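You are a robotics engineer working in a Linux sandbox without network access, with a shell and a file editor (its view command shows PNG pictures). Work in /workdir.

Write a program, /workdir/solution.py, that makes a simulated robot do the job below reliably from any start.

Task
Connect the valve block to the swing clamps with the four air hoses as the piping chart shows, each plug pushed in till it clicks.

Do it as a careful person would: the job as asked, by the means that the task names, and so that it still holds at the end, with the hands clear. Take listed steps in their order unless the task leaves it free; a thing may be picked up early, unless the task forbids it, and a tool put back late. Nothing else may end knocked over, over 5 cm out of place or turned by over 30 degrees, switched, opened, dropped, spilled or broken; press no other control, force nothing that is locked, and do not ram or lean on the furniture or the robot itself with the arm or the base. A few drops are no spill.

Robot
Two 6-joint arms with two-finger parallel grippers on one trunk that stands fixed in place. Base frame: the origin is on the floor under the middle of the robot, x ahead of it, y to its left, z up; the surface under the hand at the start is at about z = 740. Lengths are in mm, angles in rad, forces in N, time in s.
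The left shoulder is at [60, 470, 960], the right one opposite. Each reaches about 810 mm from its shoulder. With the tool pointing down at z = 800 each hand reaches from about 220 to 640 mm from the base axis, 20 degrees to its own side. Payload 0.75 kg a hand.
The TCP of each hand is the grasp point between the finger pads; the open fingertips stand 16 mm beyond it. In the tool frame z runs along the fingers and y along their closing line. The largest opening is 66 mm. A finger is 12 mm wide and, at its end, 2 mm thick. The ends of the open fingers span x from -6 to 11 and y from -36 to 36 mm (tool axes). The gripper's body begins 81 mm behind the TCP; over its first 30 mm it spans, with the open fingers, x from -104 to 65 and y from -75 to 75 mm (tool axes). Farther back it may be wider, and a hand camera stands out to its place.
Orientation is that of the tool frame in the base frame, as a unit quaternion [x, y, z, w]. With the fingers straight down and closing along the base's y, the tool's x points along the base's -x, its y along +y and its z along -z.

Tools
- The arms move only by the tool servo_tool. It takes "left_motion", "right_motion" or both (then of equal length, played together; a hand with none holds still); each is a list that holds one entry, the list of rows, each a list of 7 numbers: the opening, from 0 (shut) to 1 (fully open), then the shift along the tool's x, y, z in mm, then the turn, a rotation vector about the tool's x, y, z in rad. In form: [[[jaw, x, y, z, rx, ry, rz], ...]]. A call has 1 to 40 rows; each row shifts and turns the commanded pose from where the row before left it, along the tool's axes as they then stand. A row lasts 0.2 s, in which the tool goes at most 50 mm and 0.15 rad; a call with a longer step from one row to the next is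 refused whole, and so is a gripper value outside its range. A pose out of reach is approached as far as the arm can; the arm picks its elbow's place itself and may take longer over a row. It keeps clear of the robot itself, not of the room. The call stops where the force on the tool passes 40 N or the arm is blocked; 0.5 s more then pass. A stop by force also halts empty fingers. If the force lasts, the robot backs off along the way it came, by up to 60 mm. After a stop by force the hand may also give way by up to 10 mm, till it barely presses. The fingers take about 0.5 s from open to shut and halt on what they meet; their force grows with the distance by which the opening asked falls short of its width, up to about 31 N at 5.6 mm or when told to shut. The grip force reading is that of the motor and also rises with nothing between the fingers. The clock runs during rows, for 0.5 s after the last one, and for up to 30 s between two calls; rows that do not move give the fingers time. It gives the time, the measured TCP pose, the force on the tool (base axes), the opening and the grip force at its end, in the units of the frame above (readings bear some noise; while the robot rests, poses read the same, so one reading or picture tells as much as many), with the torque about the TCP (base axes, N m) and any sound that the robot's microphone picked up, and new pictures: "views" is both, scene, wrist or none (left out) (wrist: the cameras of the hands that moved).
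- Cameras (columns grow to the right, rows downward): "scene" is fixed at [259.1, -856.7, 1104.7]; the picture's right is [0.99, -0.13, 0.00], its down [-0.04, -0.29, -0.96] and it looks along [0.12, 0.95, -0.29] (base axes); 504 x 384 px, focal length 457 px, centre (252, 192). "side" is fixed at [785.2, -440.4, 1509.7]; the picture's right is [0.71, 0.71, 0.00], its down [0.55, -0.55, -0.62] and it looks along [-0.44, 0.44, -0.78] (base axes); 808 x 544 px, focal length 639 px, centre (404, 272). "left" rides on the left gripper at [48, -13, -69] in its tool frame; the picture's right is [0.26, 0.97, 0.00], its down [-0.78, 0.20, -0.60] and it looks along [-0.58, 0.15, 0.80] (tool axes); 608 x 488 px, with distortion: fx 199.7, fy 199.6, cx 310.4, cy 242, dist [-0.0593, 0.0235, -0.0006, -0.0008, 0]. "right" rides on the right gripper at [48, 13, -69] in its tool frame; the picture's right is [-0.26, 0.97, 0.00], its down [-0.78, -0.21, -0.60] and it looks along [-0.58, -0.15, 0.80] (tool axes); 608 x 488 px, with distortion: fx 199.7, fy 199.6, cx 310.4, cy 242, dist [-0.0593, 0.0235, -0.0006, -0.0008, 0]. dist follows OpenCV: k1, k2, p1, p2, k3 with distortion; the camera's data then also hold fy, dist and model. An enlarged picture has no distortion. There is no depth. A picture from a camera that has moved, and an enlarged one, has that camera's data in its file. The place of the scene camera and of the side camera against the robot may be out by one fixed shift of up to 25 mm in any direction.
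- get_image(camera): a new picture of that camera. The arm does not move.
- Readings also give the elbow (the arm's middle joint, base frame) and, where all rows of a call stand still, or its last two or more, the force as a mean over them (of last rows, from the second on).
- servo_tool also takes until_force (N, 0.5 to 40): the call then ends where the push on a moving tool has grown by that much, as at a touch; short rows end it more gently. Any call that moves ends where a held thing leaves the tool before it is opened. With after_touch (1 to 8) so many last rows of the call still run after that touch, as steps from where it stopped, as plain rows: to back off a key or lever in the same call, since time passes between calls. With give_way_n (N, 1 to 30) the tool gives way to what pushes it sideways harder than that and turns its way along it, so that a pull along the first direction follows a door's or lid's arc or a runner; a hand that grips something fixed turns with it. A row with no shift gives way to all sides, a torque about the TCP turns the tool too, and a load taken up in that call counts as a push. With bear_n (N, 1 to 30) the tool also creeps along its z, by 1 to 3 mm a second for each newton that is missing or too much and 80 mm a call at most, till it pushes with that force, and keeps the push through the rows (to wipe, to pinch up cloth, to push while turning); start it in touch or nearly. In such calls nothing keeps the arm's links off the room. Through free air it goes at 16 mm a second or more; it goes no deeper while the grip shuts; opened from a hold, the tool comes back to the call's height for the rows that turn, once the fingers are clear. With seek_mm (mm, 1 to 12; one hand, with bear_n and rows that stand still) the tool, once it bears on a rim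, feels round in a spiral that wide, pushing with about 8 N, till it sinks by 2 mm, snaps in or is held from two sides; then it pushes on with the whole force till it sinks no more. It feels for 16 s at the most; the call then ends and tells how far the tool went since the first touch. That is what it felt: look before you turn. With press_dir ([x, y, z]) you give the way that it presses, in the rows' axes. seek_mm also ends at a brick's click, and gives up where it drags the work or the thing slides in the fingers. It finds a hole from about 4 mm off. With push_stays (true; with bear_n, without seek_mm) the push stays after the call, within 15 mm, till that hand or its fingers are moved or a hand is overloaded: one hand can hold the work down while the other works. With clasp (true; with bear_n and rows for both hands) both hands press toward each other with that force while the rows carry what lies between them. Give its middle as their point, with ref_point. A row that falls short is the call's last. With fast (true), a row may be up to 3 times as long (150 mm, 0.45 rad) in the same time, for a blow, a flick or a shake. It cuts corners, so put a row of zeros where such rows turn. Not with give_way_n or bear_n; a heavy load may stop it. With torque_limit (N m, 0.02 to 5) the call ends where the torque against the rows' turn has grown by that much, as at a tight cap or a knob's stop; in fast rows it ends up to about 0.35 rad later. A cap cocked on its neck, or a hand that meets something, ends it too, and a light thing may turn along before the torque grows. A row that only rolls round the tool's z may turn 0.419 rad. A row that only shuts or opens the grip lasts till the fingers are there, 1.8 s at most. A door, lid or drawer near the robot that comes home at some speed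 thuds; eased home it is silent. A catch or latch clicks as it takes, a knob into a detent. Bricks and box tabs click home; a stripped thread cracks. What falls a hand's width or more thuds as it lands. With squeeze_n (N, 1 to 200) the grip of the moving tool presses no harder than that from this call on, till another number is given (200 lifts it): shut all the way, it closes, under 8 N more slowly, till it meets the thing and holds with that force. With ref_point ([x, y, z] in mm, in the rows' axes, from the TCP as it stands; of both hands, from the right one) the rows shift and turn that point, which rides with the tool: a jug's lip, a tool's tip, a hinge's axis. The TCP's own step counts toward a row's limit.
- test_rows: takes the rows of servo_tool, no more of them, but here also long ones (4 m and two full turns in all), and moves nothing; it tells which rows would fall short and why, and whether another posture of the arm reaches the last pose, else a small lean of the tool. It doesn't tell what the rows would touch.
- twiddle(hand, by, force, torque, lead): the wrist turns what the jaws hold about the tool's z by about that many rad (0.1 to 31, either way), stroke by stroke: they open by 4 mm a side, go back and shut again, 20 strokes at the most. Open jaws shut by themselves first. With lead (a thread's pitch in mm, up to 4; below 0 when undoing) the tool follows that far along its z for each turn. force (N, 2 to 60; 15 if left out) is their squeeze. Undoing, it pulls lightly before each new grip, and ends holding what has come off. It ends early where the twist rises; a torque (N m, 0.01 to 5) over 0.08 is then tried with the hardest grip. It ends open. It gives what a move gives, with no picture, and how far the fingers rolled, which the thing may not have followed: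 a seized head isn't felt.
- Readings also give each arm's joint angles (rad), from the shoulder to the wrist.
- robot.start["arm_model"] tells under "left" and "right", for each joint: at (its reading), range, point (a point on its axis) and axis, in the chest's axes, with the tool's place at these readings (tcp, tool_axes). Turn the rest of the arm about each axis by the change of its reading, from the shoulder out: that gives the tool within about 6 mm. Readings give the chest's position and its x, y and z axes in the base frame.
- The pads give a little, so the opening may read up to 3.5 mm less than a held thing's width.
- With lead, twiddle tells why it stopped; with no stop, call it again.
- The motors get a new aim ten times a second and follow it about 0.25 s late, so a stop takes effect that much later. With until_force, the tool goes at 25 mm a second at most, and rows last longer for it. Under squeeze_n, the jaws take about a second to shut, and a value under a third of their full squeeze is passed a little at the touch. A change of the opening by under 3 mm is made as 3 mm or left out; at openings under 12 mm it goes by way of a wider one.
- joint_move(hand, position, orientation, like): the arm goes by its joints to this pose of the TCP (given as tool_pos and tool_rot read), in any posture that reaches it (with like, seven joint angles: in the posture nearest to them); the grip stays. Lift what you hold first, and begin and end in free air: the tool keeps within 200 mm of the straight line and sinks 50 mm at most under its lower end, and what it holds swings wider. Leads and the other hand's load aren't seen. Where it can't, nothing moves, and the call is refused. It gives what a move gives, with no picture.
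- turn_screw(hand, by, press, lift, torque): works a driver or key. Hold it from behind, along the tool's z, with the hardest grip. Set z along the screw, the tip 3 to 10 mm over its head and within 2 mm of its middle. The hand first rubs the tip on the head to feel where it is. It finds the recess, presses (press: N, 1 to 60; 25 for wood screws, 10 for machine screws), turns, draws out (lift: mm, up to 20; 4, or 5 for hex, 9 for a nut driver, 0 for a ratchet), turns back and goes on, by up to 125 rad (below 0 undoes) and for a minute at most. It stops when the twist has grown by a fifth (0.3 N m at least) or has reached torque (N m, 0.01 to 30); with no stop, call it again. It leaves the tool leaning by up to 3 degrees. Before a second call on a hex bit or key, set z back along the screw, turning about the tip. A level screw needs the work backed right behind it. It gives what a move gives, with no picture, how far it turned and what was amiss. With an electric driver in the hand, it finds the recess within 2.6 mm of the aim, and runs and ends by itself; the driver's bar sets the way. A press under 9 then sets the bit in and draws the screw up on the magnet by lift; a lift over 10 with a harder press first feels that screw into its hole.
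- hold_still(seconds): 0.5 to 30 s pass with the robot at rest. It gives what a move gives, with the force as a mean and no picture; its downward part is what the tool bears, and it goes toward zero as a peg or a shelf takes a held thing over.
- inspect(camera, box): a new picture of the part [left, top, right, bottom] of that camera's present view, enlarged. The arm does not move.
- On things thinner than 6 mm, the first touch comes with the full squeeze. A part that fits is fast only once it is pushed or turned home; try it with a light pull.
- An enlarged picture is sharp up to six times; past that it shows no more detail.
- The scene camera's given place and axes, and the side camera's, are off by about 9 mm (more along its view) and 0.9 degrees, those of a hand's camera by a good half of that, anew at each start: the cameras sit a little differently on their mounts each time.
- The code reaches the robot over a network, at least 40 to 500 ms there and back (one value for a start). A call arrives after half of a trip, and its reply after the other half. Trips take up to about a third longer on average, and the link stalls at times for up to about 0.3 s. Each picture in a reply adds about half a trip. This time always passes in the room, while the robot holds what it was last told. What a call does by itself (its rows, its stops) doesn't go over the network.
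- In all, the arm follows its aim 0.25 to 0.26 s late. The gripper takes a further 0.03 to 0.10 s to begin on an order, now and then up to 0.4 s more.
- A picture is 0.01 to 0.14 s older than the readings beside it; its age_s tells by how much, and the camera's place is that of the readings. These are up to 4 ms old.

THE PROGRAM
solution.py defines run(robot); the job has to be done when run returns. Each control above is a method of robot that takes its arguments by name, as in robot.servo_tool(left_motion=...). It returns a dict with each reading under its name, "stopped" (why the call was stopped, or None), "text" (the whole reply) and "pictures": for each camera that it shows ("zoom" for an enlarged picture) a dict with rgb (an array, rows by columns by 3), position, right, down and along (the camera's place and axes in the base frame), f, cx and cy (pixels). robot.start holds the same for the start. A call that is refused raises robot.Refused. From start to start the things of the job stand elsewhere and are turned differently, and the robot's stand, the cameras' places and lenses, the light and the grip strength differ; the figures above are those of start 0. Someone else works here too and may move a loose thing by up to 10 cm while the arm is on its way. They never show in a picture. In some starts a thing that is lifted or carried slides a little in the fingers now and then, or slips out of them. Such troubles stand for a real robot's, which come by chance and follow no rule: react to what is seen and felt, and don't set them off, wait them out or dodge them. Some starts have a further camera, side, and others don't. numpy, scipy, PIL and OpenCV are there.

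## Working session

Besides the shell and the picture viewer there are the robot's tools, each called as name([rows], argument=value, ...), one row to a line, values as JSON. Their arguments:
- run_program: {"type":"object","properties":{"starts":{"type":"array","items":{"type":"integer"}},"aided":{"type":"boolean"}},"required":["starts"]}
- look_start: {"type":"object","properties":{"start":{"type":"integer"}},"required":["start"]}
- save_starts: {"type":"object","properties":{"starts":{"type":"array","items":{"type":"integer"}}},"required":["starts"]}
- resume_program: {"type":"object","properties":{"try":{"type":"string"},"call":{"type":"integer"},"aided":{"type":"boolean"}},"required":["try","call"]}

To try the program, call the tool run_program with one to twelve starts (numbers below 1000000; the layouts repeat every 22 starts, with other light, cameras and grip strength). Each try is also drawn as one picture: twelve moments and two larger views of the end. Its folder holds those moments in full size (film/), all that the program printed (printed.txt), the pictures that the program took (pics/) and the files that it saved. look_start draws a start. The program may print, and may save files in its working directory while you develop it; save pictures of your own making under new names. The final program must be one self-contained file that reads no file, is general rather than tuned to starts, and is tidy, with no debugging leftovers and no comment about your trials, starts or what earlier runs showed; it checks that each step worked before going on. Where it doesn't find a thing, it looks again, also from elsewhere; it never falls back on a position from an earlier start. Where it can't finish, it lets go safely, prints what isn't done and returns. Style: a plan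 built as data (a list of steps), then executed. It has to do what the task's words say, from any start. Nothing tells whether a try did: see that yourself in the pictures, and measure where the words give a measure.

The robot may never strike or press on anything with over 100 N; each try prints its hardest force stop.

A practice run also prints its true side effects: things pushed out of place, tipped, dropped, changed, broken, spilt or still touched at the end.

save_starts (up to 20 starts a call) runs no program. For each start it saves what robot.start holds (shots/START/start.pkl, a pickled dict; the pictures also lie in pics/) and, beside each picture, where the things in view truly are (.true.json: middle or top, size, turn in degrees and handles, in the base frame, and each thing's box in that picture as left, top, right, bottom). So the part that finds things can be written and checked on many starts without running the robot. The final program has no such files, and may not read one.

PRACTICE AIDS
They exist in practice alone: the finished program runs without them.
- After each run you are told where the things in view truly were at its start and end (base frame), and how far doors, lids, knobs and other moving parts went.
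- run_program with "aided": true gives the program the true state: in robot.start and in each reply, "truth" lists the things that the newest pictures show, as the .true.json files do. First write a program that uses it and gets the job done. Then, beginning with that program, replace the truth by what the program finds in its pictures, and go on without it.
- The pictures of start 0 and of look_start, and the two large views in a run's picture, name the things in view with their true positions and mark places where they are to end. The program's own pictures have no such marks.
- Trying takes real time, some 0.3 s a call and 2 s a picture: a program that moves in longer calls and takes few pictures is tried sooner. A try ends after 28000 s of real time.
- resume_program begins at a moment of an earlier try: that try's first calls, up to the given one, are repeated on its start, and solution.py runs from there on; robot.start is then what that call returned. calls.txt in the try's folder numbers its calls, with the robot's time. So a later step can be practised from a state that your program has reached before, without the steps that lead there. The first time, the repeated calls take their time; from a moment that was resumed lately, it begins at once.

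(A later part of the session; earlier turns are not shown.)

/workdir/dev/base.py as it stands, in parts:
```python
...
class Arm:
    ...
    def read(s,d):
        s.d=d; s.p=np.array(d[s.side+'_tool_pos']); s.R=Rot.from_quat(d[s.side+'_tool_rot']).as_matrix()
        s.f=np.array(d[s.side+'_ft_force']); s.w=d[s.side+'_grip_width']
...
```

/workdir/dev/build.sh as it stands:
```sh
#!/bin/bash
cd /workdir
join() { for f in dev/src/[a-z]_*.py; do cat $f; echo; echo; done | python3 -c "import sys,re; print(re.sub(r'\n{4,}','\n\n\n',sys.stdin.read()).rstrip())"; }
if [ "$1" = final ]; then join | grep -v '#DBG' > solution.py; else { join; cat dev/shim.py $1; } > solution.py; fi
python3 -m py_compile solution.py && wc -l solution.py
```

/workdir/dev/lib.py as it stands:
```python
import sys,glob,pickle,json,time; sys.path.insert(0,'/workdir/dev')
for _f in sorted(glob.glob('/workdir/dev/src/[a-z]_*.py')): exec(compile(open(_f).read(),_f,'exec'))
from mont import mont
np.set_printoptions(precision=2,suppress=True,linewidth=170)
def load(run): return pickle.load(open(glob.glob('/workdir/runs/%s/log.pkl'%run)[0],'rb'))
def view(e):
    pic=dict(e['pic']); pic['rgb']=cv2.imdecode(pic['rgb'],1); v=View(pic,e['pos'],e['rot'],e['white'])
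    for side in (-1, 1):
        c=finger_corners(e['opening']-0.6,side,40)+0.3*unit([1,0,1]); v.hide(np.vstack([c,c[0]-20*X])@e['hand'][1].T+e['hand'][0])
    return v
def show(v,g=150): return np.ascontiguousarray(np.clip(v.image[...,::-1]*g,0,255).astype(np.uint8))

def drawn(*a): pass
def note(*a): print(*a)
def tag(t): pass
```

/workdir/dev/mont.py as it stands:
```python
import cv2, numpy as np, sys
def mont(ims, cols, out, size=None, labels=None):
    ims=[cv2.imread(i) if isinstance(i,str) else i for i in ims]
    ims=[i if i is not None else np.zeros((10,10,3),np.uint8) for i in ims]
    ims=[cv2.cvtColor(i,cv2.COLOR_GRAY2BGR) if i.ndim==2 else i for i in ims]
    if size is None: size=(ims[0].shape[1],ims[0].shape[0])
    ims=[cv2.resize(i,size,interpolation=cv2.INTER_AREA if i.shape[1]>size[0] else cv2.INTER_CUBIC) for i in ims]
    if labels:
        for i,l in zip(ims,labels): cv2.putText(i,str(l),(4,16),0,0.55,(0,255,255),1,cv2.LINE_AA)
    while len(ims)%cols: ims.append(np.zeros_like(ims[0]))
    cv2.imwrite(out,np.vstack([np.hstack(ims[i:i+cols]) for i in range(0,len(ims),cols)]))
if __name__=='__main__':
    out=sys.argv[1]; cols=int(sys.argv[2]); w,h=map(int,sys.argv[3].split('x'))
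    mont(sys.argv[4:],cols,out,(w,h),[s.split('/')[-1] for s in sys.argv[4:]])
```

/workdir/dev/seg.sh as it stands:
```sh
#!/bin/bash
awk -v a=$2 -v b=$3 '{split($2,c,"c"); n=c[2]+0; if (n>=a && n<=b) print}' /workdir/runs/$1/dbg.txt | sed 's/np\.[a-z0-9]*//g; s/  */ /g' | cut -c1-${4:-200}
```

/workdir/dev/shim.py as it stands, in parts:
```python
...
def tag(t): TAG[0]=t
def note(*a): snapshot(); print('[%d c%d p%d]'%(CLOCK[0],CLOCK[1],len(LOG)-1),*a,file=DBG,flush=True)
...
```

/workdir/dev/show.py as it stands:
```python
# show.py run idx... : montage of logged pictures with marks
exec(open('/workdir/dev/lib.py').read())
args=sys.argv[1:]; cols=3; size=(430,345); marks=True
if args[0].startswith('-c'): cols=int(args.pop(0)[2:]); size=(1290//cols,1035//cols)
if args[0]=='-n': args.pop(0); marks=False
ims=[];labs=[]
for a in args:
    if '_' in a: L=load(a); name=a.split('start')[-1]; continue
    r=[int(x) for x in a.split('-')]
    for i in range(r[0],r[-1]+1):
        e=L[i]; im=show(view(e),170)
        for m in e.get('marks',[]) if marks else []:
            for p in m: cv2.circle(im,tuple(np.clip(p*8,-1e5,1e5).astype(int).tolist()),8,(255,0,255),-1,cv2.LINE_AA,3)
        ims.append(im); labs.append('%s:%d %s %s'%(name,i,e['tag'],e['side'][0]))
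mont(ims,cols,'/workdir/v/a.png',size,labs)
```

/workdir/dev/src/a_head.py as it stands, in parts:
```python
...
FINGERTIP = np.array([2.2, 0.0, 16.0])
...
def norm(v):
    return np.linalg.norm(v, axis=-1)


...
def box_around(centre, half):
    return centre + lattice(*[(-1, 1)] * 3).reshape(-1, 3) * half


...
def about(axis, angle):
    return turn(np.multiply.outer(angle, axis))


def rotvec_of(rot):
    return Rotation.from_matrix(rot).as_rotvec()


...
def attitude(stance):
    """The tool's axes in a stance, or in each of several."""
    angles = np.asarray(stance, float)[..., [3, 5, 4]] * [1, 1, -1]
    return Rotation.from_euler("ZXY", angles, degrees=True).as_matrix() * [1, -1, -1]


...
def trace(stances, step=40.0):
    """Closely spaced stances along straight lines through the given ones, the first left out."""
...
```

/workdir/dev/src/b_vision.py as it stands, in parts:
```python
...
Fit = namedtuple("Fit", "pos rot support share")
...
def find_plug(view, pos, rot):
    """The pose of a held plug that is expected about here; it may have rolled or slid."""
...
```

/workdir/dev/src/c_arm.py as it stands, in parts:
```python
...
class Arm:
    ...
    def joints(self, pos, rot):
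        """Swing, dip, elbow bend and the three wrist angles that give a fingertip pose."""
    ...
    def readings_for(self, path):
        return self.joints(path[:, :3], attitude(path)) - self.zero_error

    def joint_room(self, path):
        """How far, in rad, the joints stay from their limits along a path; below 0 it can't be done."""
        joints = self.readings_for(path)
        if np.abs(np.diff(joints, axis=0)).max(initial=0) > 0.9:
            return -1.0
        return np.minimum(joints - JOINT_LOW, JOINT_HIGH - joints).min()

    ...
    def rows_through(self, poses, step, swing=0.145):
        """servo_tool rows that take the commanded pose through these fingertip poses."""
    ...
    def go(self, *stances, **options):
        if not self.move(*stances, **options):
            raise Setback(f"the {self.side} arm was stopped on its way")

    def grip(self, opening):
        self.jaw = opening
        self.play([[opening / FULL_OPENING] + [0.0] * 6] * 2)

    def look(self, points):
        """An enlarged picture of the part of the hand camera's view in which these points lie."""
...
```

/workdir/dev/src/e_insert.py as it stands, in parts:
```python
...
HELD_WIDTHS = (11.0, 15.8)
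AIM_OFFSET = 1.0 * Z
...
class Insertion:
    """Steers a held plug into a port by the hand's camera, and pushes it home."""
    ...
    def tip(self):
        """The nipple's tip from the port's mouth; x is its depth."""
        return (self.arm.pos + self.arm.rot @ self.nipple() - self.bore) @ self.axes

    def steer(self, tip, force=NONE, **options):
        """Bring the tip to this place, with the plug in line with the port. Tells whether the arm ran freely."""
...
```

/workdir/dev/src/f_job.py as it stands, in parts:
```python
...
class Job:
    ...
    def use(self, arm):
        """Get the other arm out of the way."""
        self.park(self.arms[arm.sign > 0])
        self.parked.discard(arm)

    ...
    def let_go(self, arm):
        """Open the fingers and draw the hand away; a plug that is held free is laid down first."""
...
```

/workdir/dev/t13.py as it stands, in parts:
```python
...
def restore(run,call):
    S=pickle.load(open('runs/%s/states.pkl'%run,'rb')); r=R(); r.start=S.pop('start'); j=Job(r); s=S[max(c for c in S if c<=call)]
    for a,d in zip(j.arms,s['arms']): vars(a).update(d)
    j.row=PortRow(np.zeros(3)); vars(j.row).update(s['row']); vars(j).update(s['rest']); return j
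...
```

```bash
cd /workdir && cut -c1-420 runs/027_start2/replies.txt; cat runs/027_start2/dbg.txt; sed -i 's/rest={k:v for k,v in vars(j).items() if k not in(.arms.,.row.,.parked.)}/rest={k:v for k,v in vars(j).items() if k not in("arms","row","parked") and not callable(v)}/' dev/shim.py; grep -c callable dev/shim.py
```

```text
c153 servo_tool t: 218.4 | left_tool_pos: [461.5, -82.3, 793.7] | left_tool_rot: [0.927, 0.067, 0.273, 0.25] | left_ft_force: [-4.1, 3.4, -2.9] | left_moment: [0.09, -0.07, 0.18] | left_grip_width: 14.3 | left_grip_force: 28.2 | left_joint angles: [1.009, 0.995, 0.0, 1.042, -0.571, 0.44, -1.552] | left_elbow: [211.0, 229.8, 1073.1] | right_tool_pos: [329.2, -426.5, 1013.1] | right_tool_rot: [0.872, -0.479, 0.085, 0.0
c154 servo_tool t: 220.1 | left_tool_pos: [461.8, -82.7, 793.4] | left_tool_rot: [0.927, 0.071, 0.269, 0.252] | left_ft_force: [-4.6, 5.8, 1.7] | left_moment: [0.05, -0.12, 0.12] | left_grip_width: 14.3 | left_grip_force: 27.9 | left_joint angles: [1.009, 0.995, 0.0, 1.042, -0.56, 0.436, -1.55] | left_elbow: [211.9, 230.1, 1073.0] | right_tool_pos: [329.2, -426.5, 1013.1] | right_tool_rot: [0.872, -0.479, 0.085, 0.06
c155 servo_tool t: 223.3 | left_tool_pos: [398.1, -116.5, 783.3] | left_tool_rot: [0.935, 0.035, 0.242, 0.255] | left_ft_force: [-0.5, 2.6, 2.2] | left_moment: [-0.06, 0.01, 0.03] | left_grip_width: 14.3 | left_grip_force: 27.4 | left_joint angles: [1.112, 1.002, 0.0, 1.047, -0.522, 0.456, -1.559] | left_elbow: [186.1, 214.9, 1071.9] | right_tool_pos: [329.2, -426.5, 1013.1] | right_tool_rot: [0.872, -0.479, 0.085, 0
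[218 c153 p-1] True [473.7 -88.  783.7   1.   32.3 -30.8] [555.6 -45.8 824.1] [-0.9 -0.4  0.8  0.6  0.4  1.6] [-1.  -0.4  0.8  0.6  0.4  1.6]
[220 c154 p-1] True [473.9 -88.4 783.3   1.6  31.7 -31.2] [551.6 -42.2 807.1] [-0.9 -0.4  0.8  0.6  0.4  1.6] [-1.  -0.4  0.8  0.6  0.4  1.6]
[223 c155 p-1] False [ 409.3 -123.1  772.8   -2.    29.3  -30.4] [ 407.6 -123.4  772.2] [-1.1 -0.4  0.8  0.5  0.5  1.6] [-1.1 -0.4  0.8  0.5  0.5  1.6]
[223 c155 p-1] cpu 0.48774055 wall 210.58163785934448
1
```

```bash
cd /workdir && cut -c500- runs/027_start2/replies.txt; grep -rhoa "'text': .\{0,200\}" runs/0[01]*/printed.txt | grep -v "'text': .t: " | cut -c1-200 | sort | uniq -c | sort -rn | head
```

```text
ght_grip_width: 66.1 | right_grip_force: 0.1 | right_joint angles: [0.312, -0.295, 0.0, 2.054, -0.215, 1.361, -1.782] | right_elbow: [31.0, -479.1, 1264.0] | left joints allow a turn about the tool's z of: [1.396, -4.538] | chest position: [-0.3, -0.0, 960.0] | chest axes: [[1.0, 0.0, 0.0001], [0.0, 1.0, -0.0001], [-0.0001, 0.0001, 1.0]]
ght_grip_width: 66.1 | right_grip_force: 0.1 | right_joint angles: [0.312, -0.295, 0.0, 2.054, -0.215, 1.361, -1.782] | right_elbow: [31.0, -479.1, 1264.0] | left joints allow a turn about the tool's z of: [1.396, -4.538] | chest position: [-0.3, -0.1, 960.0] | chest axes: [[1.0, 0.0, 0.0001], [0.0, 1.0, -0.0001], [-0.0001, 0.0001, 1.0]]
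ht_grip_width: 66.1 | right_grip_force: 0.2 | right_joint angles: [0.312, -0.295, 0.0, 2.054, -0.215, 1.361, -1.782] | right_elbow: [31.0, -479.1, 1264.0] | left joints allow a turn about the tool's z of: [1.396, -4.538] | chest position: [-0.2, -0.1, 960.0] | chest axes: [[1.0, 0.0, 0.0], [0.0, 1.0, 0.0], [0.0, 0.0, 1.0]]
```

```bash
cd /workdir && cat > dev/t15.py <<'E'
exec(open('/workdir/dev/lib.py').read())
import re
rows=[]
for d in sorted(glob.glob('/workdir/runs/02[56]_*')):
    S=pickle.load(open(d+'/states.pkl','rb')); S.pop('start')
    F={int(re.search(r'c(\d+)',l)[1]):l.strip() for l in open(d+'/dbg.txt') if ' steer' in l}
    for c,s in S.items():
        for a in s['arms']:
            t=lambda p:p[0]-p[1]@FINGERTIP
            dist=norm(t(a['command'])-t(a['read_pose'])); ang=norm(rotvec_of(a['command'][1].T@a['read_pose'][1]))
            if dist>66: rows.append((round(dist),round(ang,2),d[-10:],c,a['side'],F.get(c,'')[-28:],'NEXT',F.get(c+1,'')[-75:]))
for r in sorted(rows)[::-1][:32]: print(*r)
E
python3 dev/t15.py
```

```text
121 0.04 026_start1 203 left  NEXT 
120 0.04 026_start1 204 left  NEXT 
119 0.03 026_start1 205 left  NEXT 
117 0.04 026_start1 200 left  NEXT 
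99 0.14 026_start2 153 left 0.6]  True [-3.9, 4.7, -3.3] NEXT 9]  steer [11.   0.9  0.6] (25, 0, -3) [9.9 0.9 0.7]  True [-1.0, 4.9, 0.1]
96 0.13 026_start3 121 left .3]  True [-30.0, 18.1, 1.0] NEXT  steer [10.8 -1.   0.3] (23, 0, 3) [10.4  0.2 -0. ]  False [-3.6, 6.6, 3.4]
93 0.13 026_start2 155 left 0.9]  True [-5.3, 8.0, -2.3] NEXT  steer [9.8 1.  0.9] [2. 0. 0.] [-62.5 -37.1 -13.7]  False [1.0, -0.1, 2.2]
92 0.12 026_start2 152 left . ]  True [-25.7, 11.8, 0.8] NEXT  steer [11.5  1.2  1. ] (23, 0, 3) [10.   0.9  0.6]  True [-3.9, 4.7, -3.3]
91 0.13 026_start4 131 left nap True [-27.8, 11.9, -1.8] NEXT   steer [14.4  1.1  2.5] [2. 0. 0.] [14.3  1.4  2.4]  True [-5.3, 6.2, 1.0]
91 0.12 026_start5 132 left nap True [-30.8, 12.7, -1.0] NEXT steer [14.7  0.5  2. ] [2. 0. 0.] [14.7  1.6  1.9]  True [-10.0, 10.8, 1.6]
90 0.14 025_start5 148 left  NEXT 
89 0.13 026_start3 256 left nap True [-30.6, 17.6, -7.1] NEXT  steer [14.2  0.2  2.3] [2. 0. 0.] [14.7  1.   1.8]  True [-9.3, 11.9, 2.2]
88 0.12 026_start2 89 left snap True [-30.4, 17.0, 1.8] NEXT  steer [16.1  1.6  1. ] [2. 0. 0.] [16.   1.6  0.9]  True [-9.1, 10.0, 2.7]
87 0.12 026_start3 120 left .5]  True [-19.3, 4.9, -1.1] NEXT teer [ 9.5 -0.4  0.5] (22, 0, -1) [ 9.8 -1.   0.3]  True [-30.0, 18.1, 1.0]
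87 0.12 026_start2 154 left  0.7]  True [-1.0, 4.9, 0.1] NEXT 9]  steer [10.9  0.9  0.7] (27, 0, 0) [9.8 1.  0.9]  True [-5.3, 8.0, -2.3]
86 0.13 025_start3 108 left  NEXT 
85 0.12 026_start3 255 left 7]  True [-28.6, 16.1, -0.5] NEXT  [11.2 -0.1  1.7] (23, 0, 3) [14.2  0.2  2.3] snap True [-30.6, 17.6, -7.1]
84 0.13 025_start3 109 left  NEXT 
84 0.12 026_start3 296 left snap True [-21.9, 2.4, -0.5] NEXT   steer [14.8  0.5  2.8] [2. 0. 0.] [15.2  1.2  2.3]  True [-9.1, 8.9, 1.9]
84 0.12 026_start2 313 left .2]  True [-27.8, 9.8, -5.8] NEXT  [13.7  0.6  1.2] (25, 0, -3) [15.7  0.3  0.7] snap True [-29.6, 12.0, 1.4]
84 0.12 026_start2 272 left snap True [-28.8, 11.7, 0.8] NEXT  steer [15.1  1.1  1.1] [2. 0. 0.] [15.   1.   1.2]  True [-9.9, 10.7, 3.1]
84 0.12 026_start2 151 left 0.7]  True [-21.3, 7.9, 0.4] NEXT teer [10.5  1.7  0.7] (22, 0, -1) [10.5  1.2  1. ]  True [-25.7, 11.8, 0.8]
84 0.12 025_start4 95 left  NEXT 
84 0.12 025_start0 165 left  NEXT 
84 0.11 025_start2 99 left  NEXT 
83 0.12 026_start6 89 left nap True [-26.0, 10.2, -0.7] NEXT   steer [14.7  1.5  1.3] [2. 0. 0.] [14.5  1.   1.2]  True [-8.4, 9.2, 1.4]
83 0.11 025_start2 100 left  NEXT 
82 0.12 025_start5 104 left  NEXT 
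82 0.11 025_start0 102 left  NEXT 
81 0.12 026_start5 213 left snap True [-31.6, 9.9, -5.1] NEXT   steer [15.2 -0.5  1.1] [2. 0. 0.] [14.9  0.5  1.1]  True [-8.1, 5.8, 3.6]
81 0.12 025_start5 194 left  NEXT 
81 0.12 025_start4 139 left  NEXT 
```

```bash
cd /workdir && cat > dev/t15.py <<'E'
__name__='x'; exec(open('/workdir/dev/t13.py').read())
import re
rows=[]
for d in sorted(glob.glob('/workdir/runs/02[56]_*')):
    S=pickle.load(open(d+'/states.pkl','rb')); S.pop('start'); arm=restore(d.split('/')[-1],100).arms
    F={int(re.search(r'c(\d+)',l)[1]):l.strip() for l in open(d+'/dbg.txt') if ' steer' in l}
    for c,s in S.items():
        for a,A in zip(s['arms'],arm):
            e=A.joints(*a['command'])-a['reading']
            if abs(e[0])>0.125 and c in F: rows.append((round(abs(e[0]),3),d[-10:],c,np.round(e[1:]*1000).astype(int),round(a['lead'][0],3),F.get(c,'')[-28:]))
for r in sorted(rows,key=lambda r:-r[0])[:32]: print(*r)
E
python3 dev/t15.py
cat > dev/x2.py <<'E'
def EXPERIMENT(job):
    for arm,poses in ((job.arms[0],[(24,30,0),(88,20,-10),(88,30,0),(60,30,0),(0,30,0)]),(job.arms[1],[(0,30,0),(-30,30,0),(-80,30,0)])):
        job.use(arm); arm.go(np.array([400,100*arm.sign,900,40*arm.sign,20,0.]))
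        for o in poses:
            out=[]
            for y in (-50,0,50,100,150,250):
                y*=arm.sign; lo,hi=200,440; why=''
                for _ in range(5):
                    x=(lo+hi)/2
                    path=trace([arm.stance,np.r_[440,y,800,o],np.r_[x,y,742,o]],200)
                    rows=arm.rows_through(map(arm.pose,arm.readings_for(path)),1000.,3.)
                    t=arm.robot.test_rows(**{arm.side+'_motion':[rows]})['text']
                    if 'every row is in reach' in t: hi=x
                    else: lo=x; why=t
                out.append((y,round(hi),round(arm.joint_room(np.r_[lo,y,742,o][None]),2),'robot' if 'robot' in why else 'joint' if 'joint' in why else why[:60]))
            print(arm.side,o,out)
    print(why)
E
dev/build.sh dev/x2.py
```

```text
0.132 026_start3 121 [-14 -26  27 -31   6] -0.0 .3]  True [-30.0, 18.1, 1.0]
0.129 026_start1 172 [ -2 -28  43   3  -6] 0.001 1.1]  True [-25.4, 4.9, 1.6]
0.129 026_start1 174 [ -1 -31  50 -11  -5] 0.001 1.8]  True [-28.0, 9.2, 2.5]
0.129 026_start2 152 [-11 -30  28 -17   0] -0.002 . ]  True [-25.7, 11.8, 0.8]
0.129 026_start2 153 [-24 -48  39 -23  -6] -0.002 0.6]  True [-3.9, 4.7, -3.3]
0.128 026_start3 167 [-35 -13 -41 -21   3] 0.004 .9]  True [-22.3, 3.4, -5.4]
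0.127 026_start1 173 [-15 -34  51  -5 -10] 0.001 .9]  True [-26.6, 8.4, -3.7]
0.127 026_start4 131 [-12 -29  39 -32  -3] 0.003 nap True [-27.8, 11.9, -1.8]
0.126 026_start1 175 [-14 -38  55 -18  -5] 0.001 5]  True [-27.2, 10.1, -2.2]
0.126 026_start1 277 [  9  -4  68 -18 -24] 0.01  snap True [-25.6, 7.5, 0.5]
0.126 026_start4 363 [-12 -21 -55   9  23] 0.002 .5]  True [-31.2, -2.5, 0.4]
1283 solution.py
```

run_program(starts=[1])

```text
start 1: the program ran to its end; ended at 73 s after 246 calls; force stops 0; side effects: none; picture: runs/028_start1/film.png
truly, at the start (base frame, mm): red air hose middle [330.0, -16.0, 744.0]; red hose plug middle [331.0, 229.0, 747.0], turned 1.0 degrees; red hose plug middle [332.0, -261.0, 747.0], turned -89.0 degrees; blue air hose middle [346.0, -188.0, 744.0]; blue hose plug middle [405.0, 49.0, 747.0], turned -103.0 degrees; blue hose plug middle [289.0, -427.0, 747.0], turned -4.0 degrees; yellow air hose middle [357.0, -91.0, 746.0]; yellow hose plug middle [363.0, 148.0, 747.0], turned -105.0 degrees; yellow hose plug middle [400.0, -329.0, 747.0], turned 74.0 degrees; green air hose middle [403.0, 2.0, 743.0]; green hose plug middle [392.0, 248.0, 747.0], turned 131.0 degrees; green hose plug middle [434.0, -241.0, 747.0], turned 146.0 degrees; piping chart middle [710.0, 53.0, 873.0], turned -102.0 degrees
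truly, at the end (base frame, mm): red air hose middle [330.0, -16.0, 744.0]; red hose plug middle [331.0, 229.0, 747.0], turned 1.0 degrees; red hose plug middle [332.0, -261.0, 747.0], turned -89.0 degrees; blue air hose middle [346.0, -188.0, 744.0]; blue hose plug middle [405.0, 49.0, 747.0], turned -103.0 degrees; blue hose plug middle [289.0, -427.0, 747.0], turned -4.0 degrees; yellow air hose middle [357.0, -91.0, 746.0]; yellow hose plug middle [363.0, 148.0, 747.0], turned -105.0 degrees; yellow hose plug middle [400.0, -329.0, 747.0], turned 74.0 degrees; green air hose middle [403.0, 2.0, 743.0]; green hose plug middle [392.0, 248.0, 747.0], turned 131.0 degrees; green hose plug middle [434.0, -241.0, 747.0], turned 146.0 degrees; piping chart middle [710.0, 53.0, 873.0], turned -102.0 degrees
left (24, 30, 0) [(-50, 440, -0.45, 'joint'), (0, 335, 0.21, 'robot'), (50, 335, 0.35, 'robot'), (100, 335, 0.47, 'robot'), (150, 335, 0.56, 'robot'), (250, 335, 0.25, 'robot')]
left (88, 20, -10) [(-50, 440, -0.45, 'joint'), (0, 268, 0.13, 'robot'), (50, 268, 0.3, 'robot'), (100, 268, 0.44, 'robot'), (150, 268, 0.54, 'robot'), (250, 268, 0.34, 'robot')]
left (88, 30, 0) [(-50, 440, -0.45, 'joint'), (0, 440, -0.45, 'joint'), (50, 440, -0.45, 'joint'), (100, 440, -0.44, 'joint'), (150, 252, 0.42, 'robot'), (250, 252, 0.5, 'robot')]
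left (60, 30, 0) [(-50, 440, -0.45, 'joint'), (0, 440, -0.45, 'joint'), (50, 440, -0.45, 'joint'), (100, 275, 0.36, 'robot'), (150, 275, 0.48, 'robot'), (250, 275, 0.4, 'robot')]
left (0, 30, 0) [(-50, 342, 0.19, 'robot'), (0, 342, 0.34, 'robot'), (50, 342, 0.46, 'robot'), (100, 342, 0.42, 'robot'), (150, 342, 0.33, 'robot'), (250, 342, 0.11, 'robot')]
right (0, 30, 0) [(50, 342, 0.19, 'robot'), (0, 342, 0.34, 'robot'), (-50, 342, 0.46, 'robot'), (-100, 342, 0.42, 'robot'), (-150, 342, 0.33, 'robot'), (-250, 342, 0.11, 'robot')]
right (-30, 30, 0) [(50, 440, -0.45, 'joint'), (0, 328, 0.17, 'robot'), (-50, 328, 0.33, 'robot'), (-100, 328, 0.45, 'robot'), (-150, 328, 0.55, 'robot'), (-250, 328, 0.28, 'robot')]
right (-80, 30, 0) [(50, 440, -0.45, 'joint'), (0, 440, -0.45, 'joint'), (-50, 440, -0.45, 'joint'), (-100, 260, 0.31, 'robot'), (-150, 260, 0.43, 'robot'), (-250, 260, 0.48, 'robot')]
right hand would fall short: row 7 (row 7: the arm would meet the robot's body; short by 9.0 mm and 0.0 rad; no clear posture reaches the last pose from here; it does with the tool turned by [-0.209, 0.122, -0.087] rad about the base axes)
```

```bash
cd /workdir && python3 dev/show.py -c2 026_start4 62 63 129 131
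```

```text
(no output)
```

View /workdir/v/a.png

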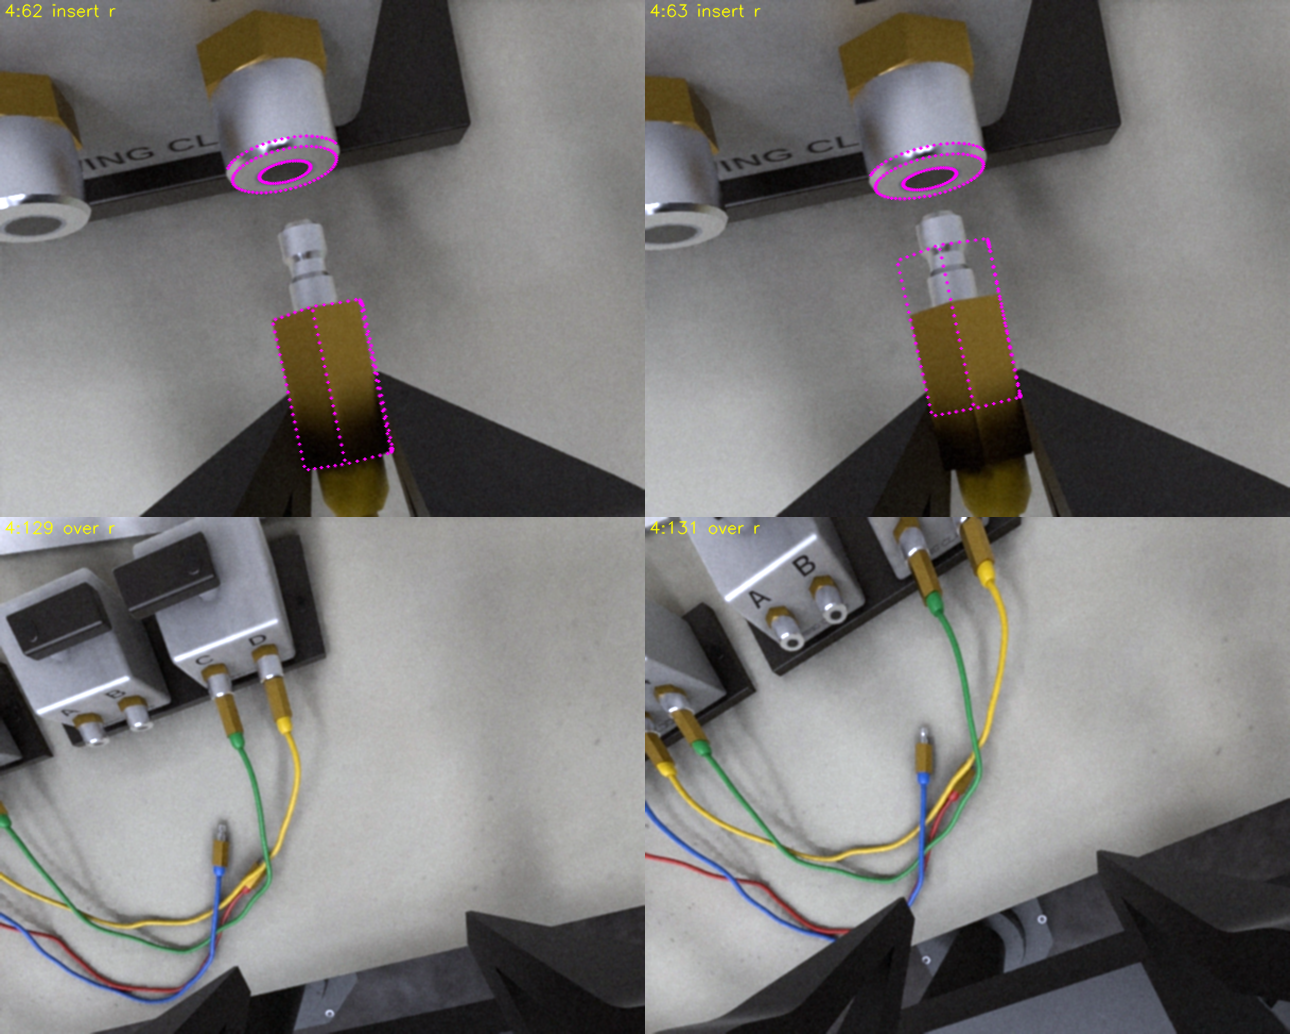

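```bash
cd /workdir && dev/seg.sh 026_start6 284 302 | grep -v steer | cut -c1-260; cat > dev/x2.py <<'E'
RESUME=('026_start6',311)
def EXPERIMENT(job):
    arm=job.arms[1]
    ins=Insertion(arm,job.row,'A',np.r_[0,0,0,job.row.heading,30,0.]); nominal=ins.held
    ins.bore=np.array([490.7,-143.,783.7])+AIM_OFFSET
    r=about(Y,np.radians(-29.1))
    ins.held=Fit(np.array([15.5,0.1,4.5]),attitude(np.r_[0,0,0,0,29.1,0]).T,0,0); note(ins.tip())
    def pic(t): tag(t); v=arm.look(box_around(ins.bore-18*X,26)); f=find_plug(v,ins.bore-7*X-AIM_OFFSET,ins.axes); note(t,f.pos-ins.bore,f.rot[:,0]*57.3,'%.2f'%f.share,arm.opening)
    for f in ((15,0,0),(22,0,-1)): ins.steer(ins.tip()+X,f,step=8,learn=0); pic('push')
    ins.steer(ins.tip(),2*X,step=8,learn=0); pic('relaxed')
    arm.grip(20); pic('open')
    ins.held=nominal._replace(pos=nominal.pos+nominal.rot@(15*X))
    ins.steer([7,0,0],step=4); pic('behind')
    arm.grip(0); pic('shut')
    global HELD_WIDTHS; HELD_WIDTHS=(3,16)
    for f in (8,15,20,24,28,32):
        ins.steer(ins.tip()+X,f*X,step=8,learn=0); pic('push%d'%f)
        if 'snap' in arm.heard: break
    ins.steer(ins.tip(),2*X,step=8,learn=0); pic('relaxed')
    ins.steer(ins.tip()-2*X,-5*X,step=8,learn=0); pic('pull')
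    ins.steer(ins.tip(),step=8,learn=0)
    job.let_go(arm)
E
dev/build.sh dev/x2.py
```

```text
[357 c284 p71] over [('C', array([ 338.4, -379.3]), -68, 0.98), ('D', array([ 406.4, -227.3]), -40, 0.98), ('A', array([ 276.4, -329.3]), -88, 0.92)]
[357 c284 p71] ===== A blue
[357 c286 p71] transfer right 0.0 Grasp(heading=-88, pitch=30, roll=0) Find(pos=array([ 276.4, -329.3, 747. ]), heading=-88, colour='blue', score=0.9169934) [ 479.6 -144.4 780.4 0.1 30. 0. ]
[364 c290 p72] pick 70.0 [ 279.9 -332.8 747. ] -92 near [1.0] fit [ 280.1 -332.2 746.7] -91 share 0.90 err [-2.2 3.6 0.8 0. -0. 0.4]
[366 c292 p73] pick 28.0 [ 280.1 -332.2 746.7] -91 near [1.0] fit [ 280.2 -331.7 747.4] -91 share 0.90 err [ 0.2 1.5 -1.7 -0.3 0.1 0.1]
[367 c294 p74] pick 10.0 [ 280.2 -331.7 747.4] -91 near [0.99] fit [ 280.2 -331.5 748.2] -91 share 0.88 err [-0. -0.9 1.1 -0. -0.2 -0.2]
[371 c296 p74] down [ 0.5 0.5 0.7 0.1 -0.2 0.2]
[372 c298 p75] width 14.4 [ 0.3 0.6 0.7 0.2 -0.1 0.3]
[378 c301 p76] held [15.5 0.1 4.6] pitch 29.0 yaw 0.6 share 0.93 w 14.2
[378 c301 p76] bore [ 492.1 -144.2 783.4] [-0.5 0.2 -0.5] share 0.92
[378 c301 p76] tip [-45.3 -3.9 -3.7]
1288 solution.py
```

resume_program(try="026_start6", call=311)

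```text
start 6: the program ran to its end; ended at 422 s after 30 calls; force stops 0; side effects: none; picture: runs/029_start6/film.png
truly, at the start (base frame, mm): red air hose middle [494.0, -205.0, 743.0]; red hose plug middle [472.0, 39.0, 747.0], turned 59.0 degrees; red hose plug middle [516.0, -450.0, 747.0], turned 39.0 degrees; blue air hose middle [286.0, -87.0, 743.0]; blue hose plug middle [296.0, 157.0, 747.0], turned 22.0 degrees; blue hose plug middle [280.0, -333.0, 747.0], turned 47.0 degrees; yellow air hose middle [413.0, 28.0, 743.0]; yellow hose plug middle [432.0, 273.0, 747.0], turned 44.0 degrees; yellow hose plug middle [399.0, -217.0, 747.0], turned 130.0 degrees; green air hose middle [347.0, -151.0, 743.0]; green hose plug middle [347.0, 94.0, 747.0], turned 152.0 degrees; green hose plug middle [349.0, -397.0, 747.0], turned 154.0 degrees
truly, at the end (base frame, mm): red air hose middle [376.0, -60.0, 763.0]; red hose plug middle [485.0, 85.0, 785.0], turned -139.0 degrees; red hose plug middle [485.0, -190.0, 785.0], turned 88.0 degrees; blue air hose middle [362.0, -55.0, 767.0]; blue hose plug middle [485.0, 45.0, 785.0], turned -107.0 degrees; blue hose plug middle [485.0, -150.0, 785.0], turned -78.0 degrees; yellow air hose middle [340.0, -72.0, 752.0]; yellow hose plug middle [485.0, 5.0, 785.0], turned 84.0 degrees; yellow hose plug middle [416.0, -237.0, 747.0], turned -134.0 degrees; green air hose middle [339.0, -163.0, 755.0]; green hose plug middle [485.0, -35.0, 785.0], turned -92.0 degrees; green hose plug middle [343.0, -388.0, 747.0], turned -160.0 degrees; piping chart middle [769.0, -116.0, 873.0], turned -90.0 degrees
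```

```bash
cd /workdir && cat runs/029_start6/dbg.txt | cut -c1-160; python3 dev/show.py -c4 029_start6 0-$(python3 -c "
import pickle; print(len(pickle.load(open('runs/029_start6/log.pkl','rb')))-1)")
```

```text
[0 c311 p-1] [4.9 0.5 0.2]
[392 c312 p-1]  steer [5.9 0.5 0.2] (15, 0, 0) [9.2 0.6 1.1]  True [-17.8, -4.4, -1.6]
[392 c313 p0] push [-5.8  0.8  0.5] [57.3 -0.2 -1.7] 0.97 14.2
[394 c314 p0]  steer [10.2  0.6  1.1] (22, 0, -1) [10.4  1.3  1.1]  True [-28.4, -6.9, 0.3]
[394 c315 p1] push [-4.8  1.4  0.4] [57.3 -0.4 -2.3] 0.97 14.2
[396 c316 p1]  steer [10.4  1.3  1.1] [2. 0. 0.] [10.4  0.3  1.6]  True [-3.0, -2.0, 2.9]
[396 c317 p2] relaxed [-4.9  0.4  0.7] [57.3 -0.2 -2. ] 0.94 14.2
[398 c319 p3] open [-5.3  0.2 -0.1] [57.3 -0.   1.6] 0.91 20.3
[400 c320 p3]  steer [7 0 0] (0, 0, 0) [ 8.4 -2.4 -0.2]  True [5.4, 3.7, -2.9]
[400 c321 p4] behind [-4.9 -0.3 -0.7] [57.2  0.2  4. ] 0.89 20.3
[402 c323 p5] shut [-5.1 -0.6 -0.7] [57.2  1.6  3.6] 0.86 9.5
[404 c324 p5]  steer [ 9.  -1.7  0.5] [8. 0. 0.] [8.3 0.2 1. ]  True [-6.3, 4.0, 0.2]
[404 c325 p6] push8 [-5.   0.3 -1. ] [57.2 -0.7  3.2] 0.84 9.5
[406 c326 p6]  steer [9.3 0.2 1. ] [15.  0.  0.] [9.8 0.7 2.3]  True [-21.5, -4.6, 3.0]
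[406 c327 p7] push15 [-4.   1.  -0.9] [57.3 -1.1  0.6] 0.91 9.5
[407 c328 p7]  steer [10.8  0.7  2.3] [20.  0.  0.] [12.   0.6  3.3]  True [-27.9, -7.9, 0.0]
[407 c329 p8] push20 [-3.5  0.9 -0.6] [57.3 -0.9 -0.4] 0.91 9.5
[409 c330 p8]  steer [13.   0.6  3.3] [24.  0.  0.] [12.3  0.9  3.2]  True [-32.1, -6.7, 0.4]
[409 c331 p9] push24 [-3.4  1.2 -0.6] [57.3 -1.1 -0.5] 0.91 9.5
[410 c332 p9]    !! None snap
[410 c332 p9]  steer [13.3  0.9  3.2] [28.  0.  0.] [16.1  0.9  3.7] snap True [-34.7, -6.5, -3.6]
[410 c333 p10] push28 [ 0.3  1.5 -0.8] [57.3 -0.7 -1.2] 0.87 9.7
[414 c334 p10]  steer [16.1  0.9  3.7] [2. 0. 0.] [15.5 -0.   3.7]  True [-4.8, -4.7, 1.6]
[414 c335 p11] relaxed [0.2 0.4 0.2] [57.2 -0.7  3.7] 0.77 9.7
[415 c336 p11]  steer [13.5 -0.   3.7] [-5. -0. -0.] [15.4 -1.   3.8]  True [15.7, 6.6, -4.9]
[415 c337 p12] pull [-0.9 -0.7  3.2] [57.3  0.8 -1.9] 0.71 9.5
[417 c338 p12]  steer [15.4 -1.   3.8] (0, 0, 0) [15.  -0.4  3.8]  True [2.8, 1.4, -5.9]
[421 c341 p12] cpu 2.348057896 wall 540.4896755218506
```

View /workdir/v/a.png

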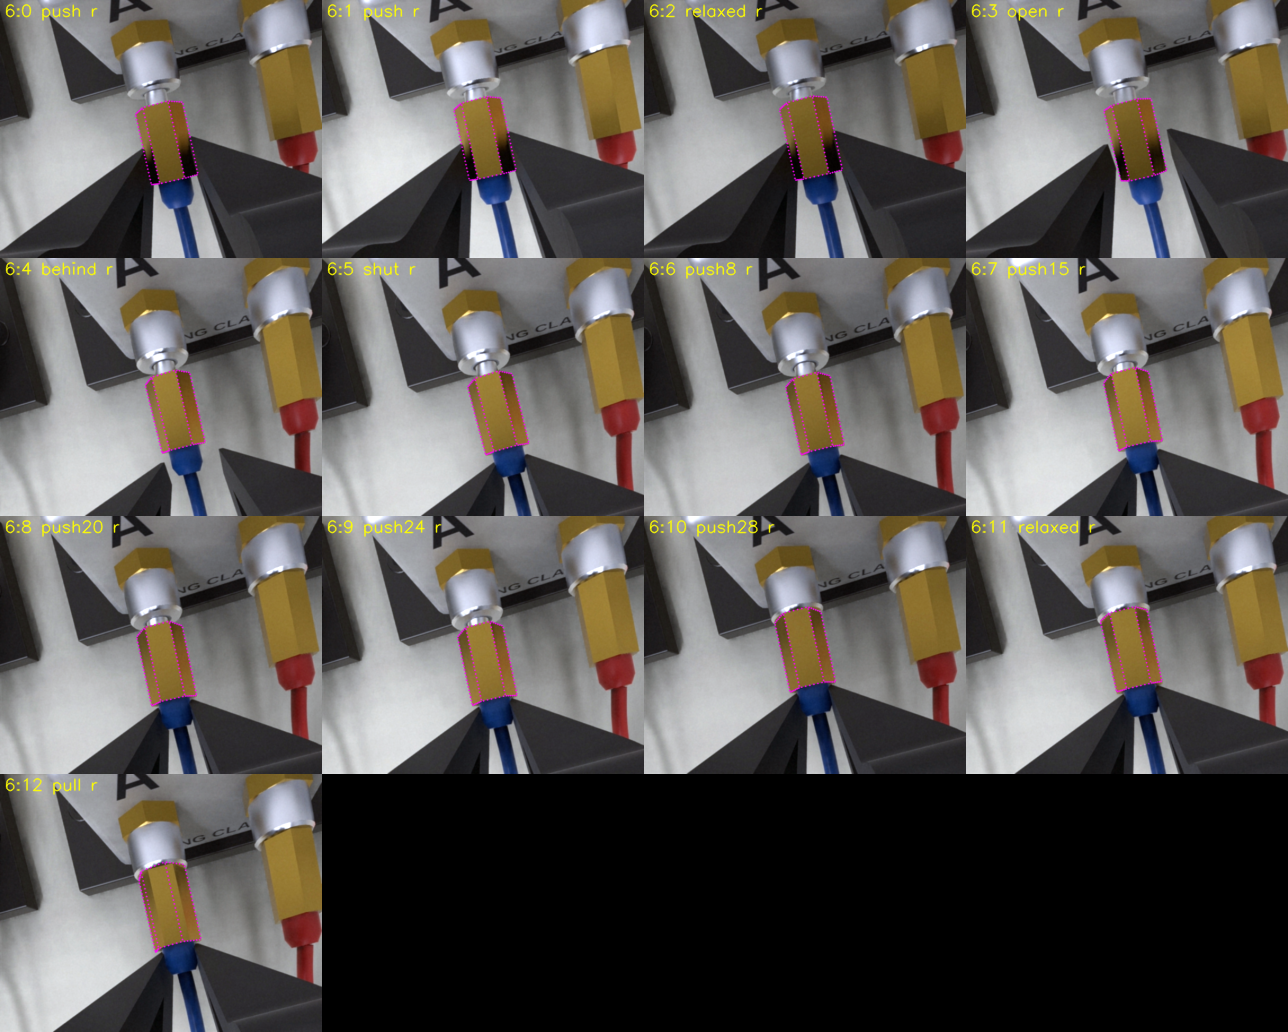

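```bash
cd /workdir && grep -n "push\|=====" runs/025_start4/dbg.txt | sed -n '1,6p' | cut -c1-150; for s in 0 1 2 3 4 5; do awk '/=====/{printf "\n  %s:",$5} /push/{printf " %s%s",$5,($0~/snap/?"*":"")}' runs/025_start$s/dbg.txt | tr -d '\n' | sed 's/ [0-9]* / /g'; echo; done
```

```text
14:[51 c55 p14] ===== 4 green
41:[98 c93 p24]  push (11, 0, 0) [10.   0.7  0.3]  True [-22.4, 11.8, 1.0]
42:[100 c94 p24]  push (15, 0, 0) [10.8  0.8  0.4]  True [-24.7, 12.3, 1.5]
44:[101 c95 p24]  push (18, 0, 0) [15.1  1.1  0.8] snap True [-22.0, 3.7, 1.2]
50:[113 c102 p25] ===== 3 yellow
76:[158 c136 p34]  push (11, 0, 0) [10.2  0.7  1.2]  True [-21.3, 12.0, 1.3]
 4: (11, (15, (18, (20, (21,* 3: (11, (15, (18, (20, (21,* 2: (11, (15, (18, (20,* 1: (11, (15, (18, (20, (21,* A: (11, (15, (18, (20, (21,* B: (11, (15, (18,* C: (11, (15, (18,* D: (11, (15, (18,*
 4: (11, (15, (18, (20, (21, (21,* 3: (11, (15, (18, (20,* 2: 2: 1: (11, (15, (18, (20,* A: (11, (15, (18, (20, (21, (21, (22,* B: (11, (15, (18, (20, (21, (21,* C: C: D: (11, (15, (18, (20, (21,*
 4: 4: 3: (11, (15, (18, (20,* 2: (11, (15, (18,* 1: (11, (15, (18, (20,* A: (11, (15, (18,* B: (11, (15, (18,* C: (11, (15, (18, (20, (21, (21, (22, (22, (24, (24, (24, (26, C: (11, (15, (18, (20,* D: D:
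 4: 4: 3: (11, (15, (18, (20,* 2: (11, (15, (18, (20,* 1: (11, (15, (18, (20, (21,* A: (11, (15, (18, (20,* B: (11, (15, (18, (20, (21,* C: (11, (15, (18, (20,* D: D: (11, (15, (18, (20,*
 4: (11, (15, (18,* 3: (11, (15, (18, (20,* 2: (11, (15, (18, (20,* 1: (11, (15, (18, (20, (21,* A: (11, (15, (18, (20,* B: (11, (15, (18,* C: C: D: (11, (15, (18, (20,*
 4: (11, (15, (18,* 3: (11, (15, (18, (20,* 2: (11, (15, (18, (20, (21, (21, (22,* 1: (11, (15, (18, (20,* A: (11, (15, (18,* B: (11, (15, (18, (20,* C: (11, (15, (18, (20,* D: D:
```

```bash
cd /workdir && grep -h "\] row" runs/025_start4/dbg.txt runs/026_start4/dbg.txt runs/026_start6/dbg.txt | cut -c1-220; awk '/===== A/{p=1} /===== B/{p=0} p' runs/025_start4/dbg.txt | sed 's/np\.[a-z0-9]*//g; s/  */ /g' | cut -c1-150 | tail -n +2; dev/seg.sh 026_start4 277 300 150
```

```text
[45 c50 p13] row [493.6  82.  784.8] -0.2475610558334254 [array([-0.3,  0.2, -0.5,  0.2,  0. , -0.3]), array([ 0.8, -0.5,  0.5, -1.1, -0.8,  4.1])]
[45 c50 p13] row [492.4  82.2 784.8] -0.3365527287872612 [array([-0.4,  0.2, -0.3,  0.2,  0.1, -0.3]), array([ 1.2, -0.6,  0.6, -1.1, -0.5,  4.5])]
[50 c50 p13] row [492.4  87.6 784.9] 0.060998621590604055 [array([ 0.1, -0.1,  0. ,  0.1,  1.1,  2.3]), array([ 2.4, -0.5,  0.7, -2.2, -1.9,  0.5])]
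[296 c240 p56] over [(array([ 291.6, -316.7]), -76, 0.81)]
[296 c241 p56] transfer right 0.1 Grasp(heading=-76.0, pitch=30, roll=0) [ 479.6 -149.9 780.8 -0.2 30. 0. ] True
[302 c246 p57] pick 70.0 [ 294.1 -314.2 747. ] -76 near [1.0] fit [ 294.2 -314.6 746.6] -75 share 0.72 err [-1.2 -1.6 0.8 -0.5 -0.4 0.4]
[303 c248 p58] pick 28.0 [ 294.2 -314.6 746.6] -75 near [1.0] fit [ 294.5 -314.8 747.3] -75 share 0.81 err [-0.4 -0.3 -1.2 0.3 0.4 -0.3]
[305 c250 p59] pick 10.0 [ 294.5 -314.8 747.3] -75 near [1.0] fit [ 294.5 -314.9 747.8] -75 share 0.84 err [ 0. -0. 0.7 0. -0.1 -0.2]
[308 c252 p59] down [-0.2 -0.3 0.8 -0.1 0.1 0.1]
[309 c254 p60] width 14.4
[314 c257 p61] held [14.3 -0.1 4.9] pitch 29.8 yaw 0.3 share 0.90 w 14.4
[314 c257 p61] bore [ 494.1 -149.7 783.9] [1.5 0.3 0.1] share 0.85
[314 c257 p61] tip [-47.1 -0.3 -3.5]
[316 c259 p62] held [14.3 -0. 4.8] pitch 30.3 yaw 0.5 share 0.89 w 14.4
[316 c259 p62] bore [ 493.4 -149.4 784.7] [-0.7 0.2 0.8] share 0.85
[316 c259 p62] tip [-21.1 -1.4 -1.4]
[318 c261 p63] held [14.5 0. 4.6] pitch 29.8 yaw 0.5 share 0.82 w 14.4
[318 c261 p63] bore [ 492.9 -149.3 784.8] [-0.5 0.1 0.1] share 0.85
[318 c261 p63] tip [-9.2 -0. 0.5]
[319 c263 p64] held [14.4 -0. 4.6] pitch 30.1 yaw 0.4 share 0.81 w 14.4
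[319 c263 p64] bore [ 493. -149.1 785.1] [0.1 0.3 0.3] share 0.88
[319 c263 p64] tip [-5.7 -0.7 0. ]
[320 c264 p64] at -4 [-4. 0.7 -0.4]
[322 c265 p64] at -2.5 [-2. 0.1 -0.1]
[323 c266 p64] at -1 [-1.2 -0.6 -0.8]
[325 c267 p64] in 2 [ 3.1 -0.2 0.4]
[326 c268 p64] in 4 [ 3.9 -0.3 0.5]
[329 c269 p64] in 5 [ 7.6 -0.2 0.4]
[331 c270 p64] push (11, 0, 0) [9.1 0.3 0.4] True [-15.9, -5.7, -0.5]
[332 c271 p64] push (15, 0, 0) [9.7 0.2 0.3] True [-20.2, -6.0, -0.3]
[333 c272 p64] push (18, 0, 0) [10.6 0.2 0.4] True [-24.3, -6.6, 0.6]
[335 c273 p64] !! None snap
[335 c273 p64] push (20, 0, 0) [14.4 0.1 1.1] snap True [-19.0, -2.0, -4.1]
[337 c274 p64] relax [14.4 -0.1 1.2]
[338 c275 p64] pull [13.9 -0.1 1.3]
[340 c276 p64] relax [14.2 -0.1 1.4]
[340 c277 p65] held [14.7 0.1 4.3] pitch 29.4 yaw 0.4 share 0.67 w 14.4
[345 c280 p65] DONE A
[328 c277 p68] over [('D', array([ 416.4, -341.5]), -40, 0.99), ('C', array([ 420.4, -425.5]), -68, 0.98), ('A', array([ 288.4, -315.5]), -76, 0.94), 
[328 c277 p68] ===== A blue
[328 c279 p68] transfer right 0.0 Grasp(heading=-76, pitch=30, roll=0) Find(pos=array([ 288.4, -315.5, 747. ]), heading=-76, colour='blue', score=0.94
[334 c283 p69] pick 70.0 [ 292.9 -316. 747. ] -72 near [1.0] fit [ 292.1 -316.1 746.7] -75 share 0.78 err [-4.4 1.9 0.2 -0.1 -0.4 0.3]
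[335 c285 p70] pick 28.0 [ 292.1 -316.1 746.7] -75 near [1.0] fit [ 292.3 -315.8 748.1] -75 share 0.83 err [ 0.1 0.8 0.3 -0.1 0. -0.2]
[337 c287 p71] pick 10.0 [ 292.3 -315.8 748.1] -75 near [1.0] fit [ 292.6 -315.9 748.6] -75 share 0.66 err [-0.1 -1.8 -0.8 0. -0. -0.2]
[340 c289 p71] down [0.8 1.1 1.4 0.2 0.1 0.4]
[341 c291 p72] width 14.4 [-1.3 0.7 1.2 0.3 0.4 0.2]
[347 c294 p73] held [15.7 -0. 4.9] pitch 29.8 yaw 0.3 share 0.93 w 14.4
[347 c294 p73] bore [ 492.1 -148.8 783.4] [ 1. 1. -0.4] share 0.89
[347 c294 p73] tip [-48.3 -2.9 -4.4]
[348 c295 p73] steer [-22. -0. -0.] (0, 0, 0) [-22.2 1.3 -0. ] True [-4.7, -4.7, 2.1]
[348 c296 p74] held [15.6 -0. 4.9] pitch 30.0 yaw 0.5 share 0.91 w 14.4
[348 c296 p74] bore [ 491.1 -148.2 784.2] [-1. 0.6 0.8] share 0.85
[348 c296 p74] tip [-21.2 0.7 -0.9]
[350 c297 p74] steer [-8. -0. -0.] (0, 0, 0) [-7.2 1.3 -1. ] True [-4.6, -5.4, 1.9]
[350 c298 p75] held [15.8 0.1 4.6] pitch 29.7 yaw 0.7 share 0.79 w 14.4
[350 c298 p75] bore [ 490.8 -147.5 784.3] [-0.3 0.7 0.1] share 0.87
[350 c298 p75] tip [-6.9 0.4 -0.7]
[352 c299 p75] steer [-6. -0. -0.] (0, 0, 0) [-5.8 -0.7 -0.9] True [-1.2, -0.1, -4.3]
[352 c300 p76] held [15.6 0. 4.9] pitch 30.0 yaw 0.6 share 0.89 w 14.4
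[352 c300 p76] bore [ 490.6 -147.9 785.3] [-0.2 -0.4 1. ] share 0.89
[352 c300 p76] tip [-5.6 -0.2 -2.4]
```

```bash
cd /workdir && cat > dev/x2.py <<'E'
RESUME=('026_start6',311)
def EXPERIMENT(job):
    arm=job.arms[1]
    ins=Insertion(arm,job.row,'A',np.r_[0,0,0,job.row.heading,30,0.]); axes=ins.axes
    ins.bore=np.array([490.7,-143.,783.7])+AIM_OFFSET
    ins.held=Fit(np.array([15.5,0.1,4.5]),attitude(np.r_[0,0,0,0,29.1,0]).T,0,0)
    def pic(t):
        tag(t); v=arm.look(box_around(ins.bore-18*X,26)); f=find_plug(v,arm.pos+arm.rot@ins.held.pos,arm.rot@ins.held.rot)
        print(t,'tip',ins.tip(),'cam',f.pos-ins.bore,(f.rot[:,0]*57.3)[1:],'F',arm.robot.ft,arm.heard)
    def st(*a,**k): ins.steer(*a,**k); arm.robot.ft=arm.robot.last['right_ft_force']
    for fy,fz,yaw,pitch in ((0,0,0,0),(-4,0,0,0),(4,0,0,0),(0,-4,0,0),(0,4,0,0),(0,0,2,0),(0,0,-2,0),(0,0,0,2),(0,0,0,-2),(0,0,0,0),(-2,0,2,0),(0,-2,0,-3)):
        ins.axes=axes@about(Z,np.radians(yaw))@about(Y,np.radians(pitch))
        st([3,0.3,0.3],-2*X,step=8,learn=0); st([4,0.3,0.3],step=8,learn=0)
        st([5,0.3,0.3],(7,fy/2,fz/2),step=8,learn=0); t=ins.tip()[0]
        st(ins.tip()+X,(15,fy,fz),step=8,learn=0); pic('%s %.1f'%((fy,fz,yaw,pitch),t))
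        st(ins.tip(),step=8,learn=0); st(ins.tip()-X,-2*X,step=8,learn=0); print('    out',ins.tip())
E
dev/build.sh dev/x2.py
```

```text
1282 solution.py
```

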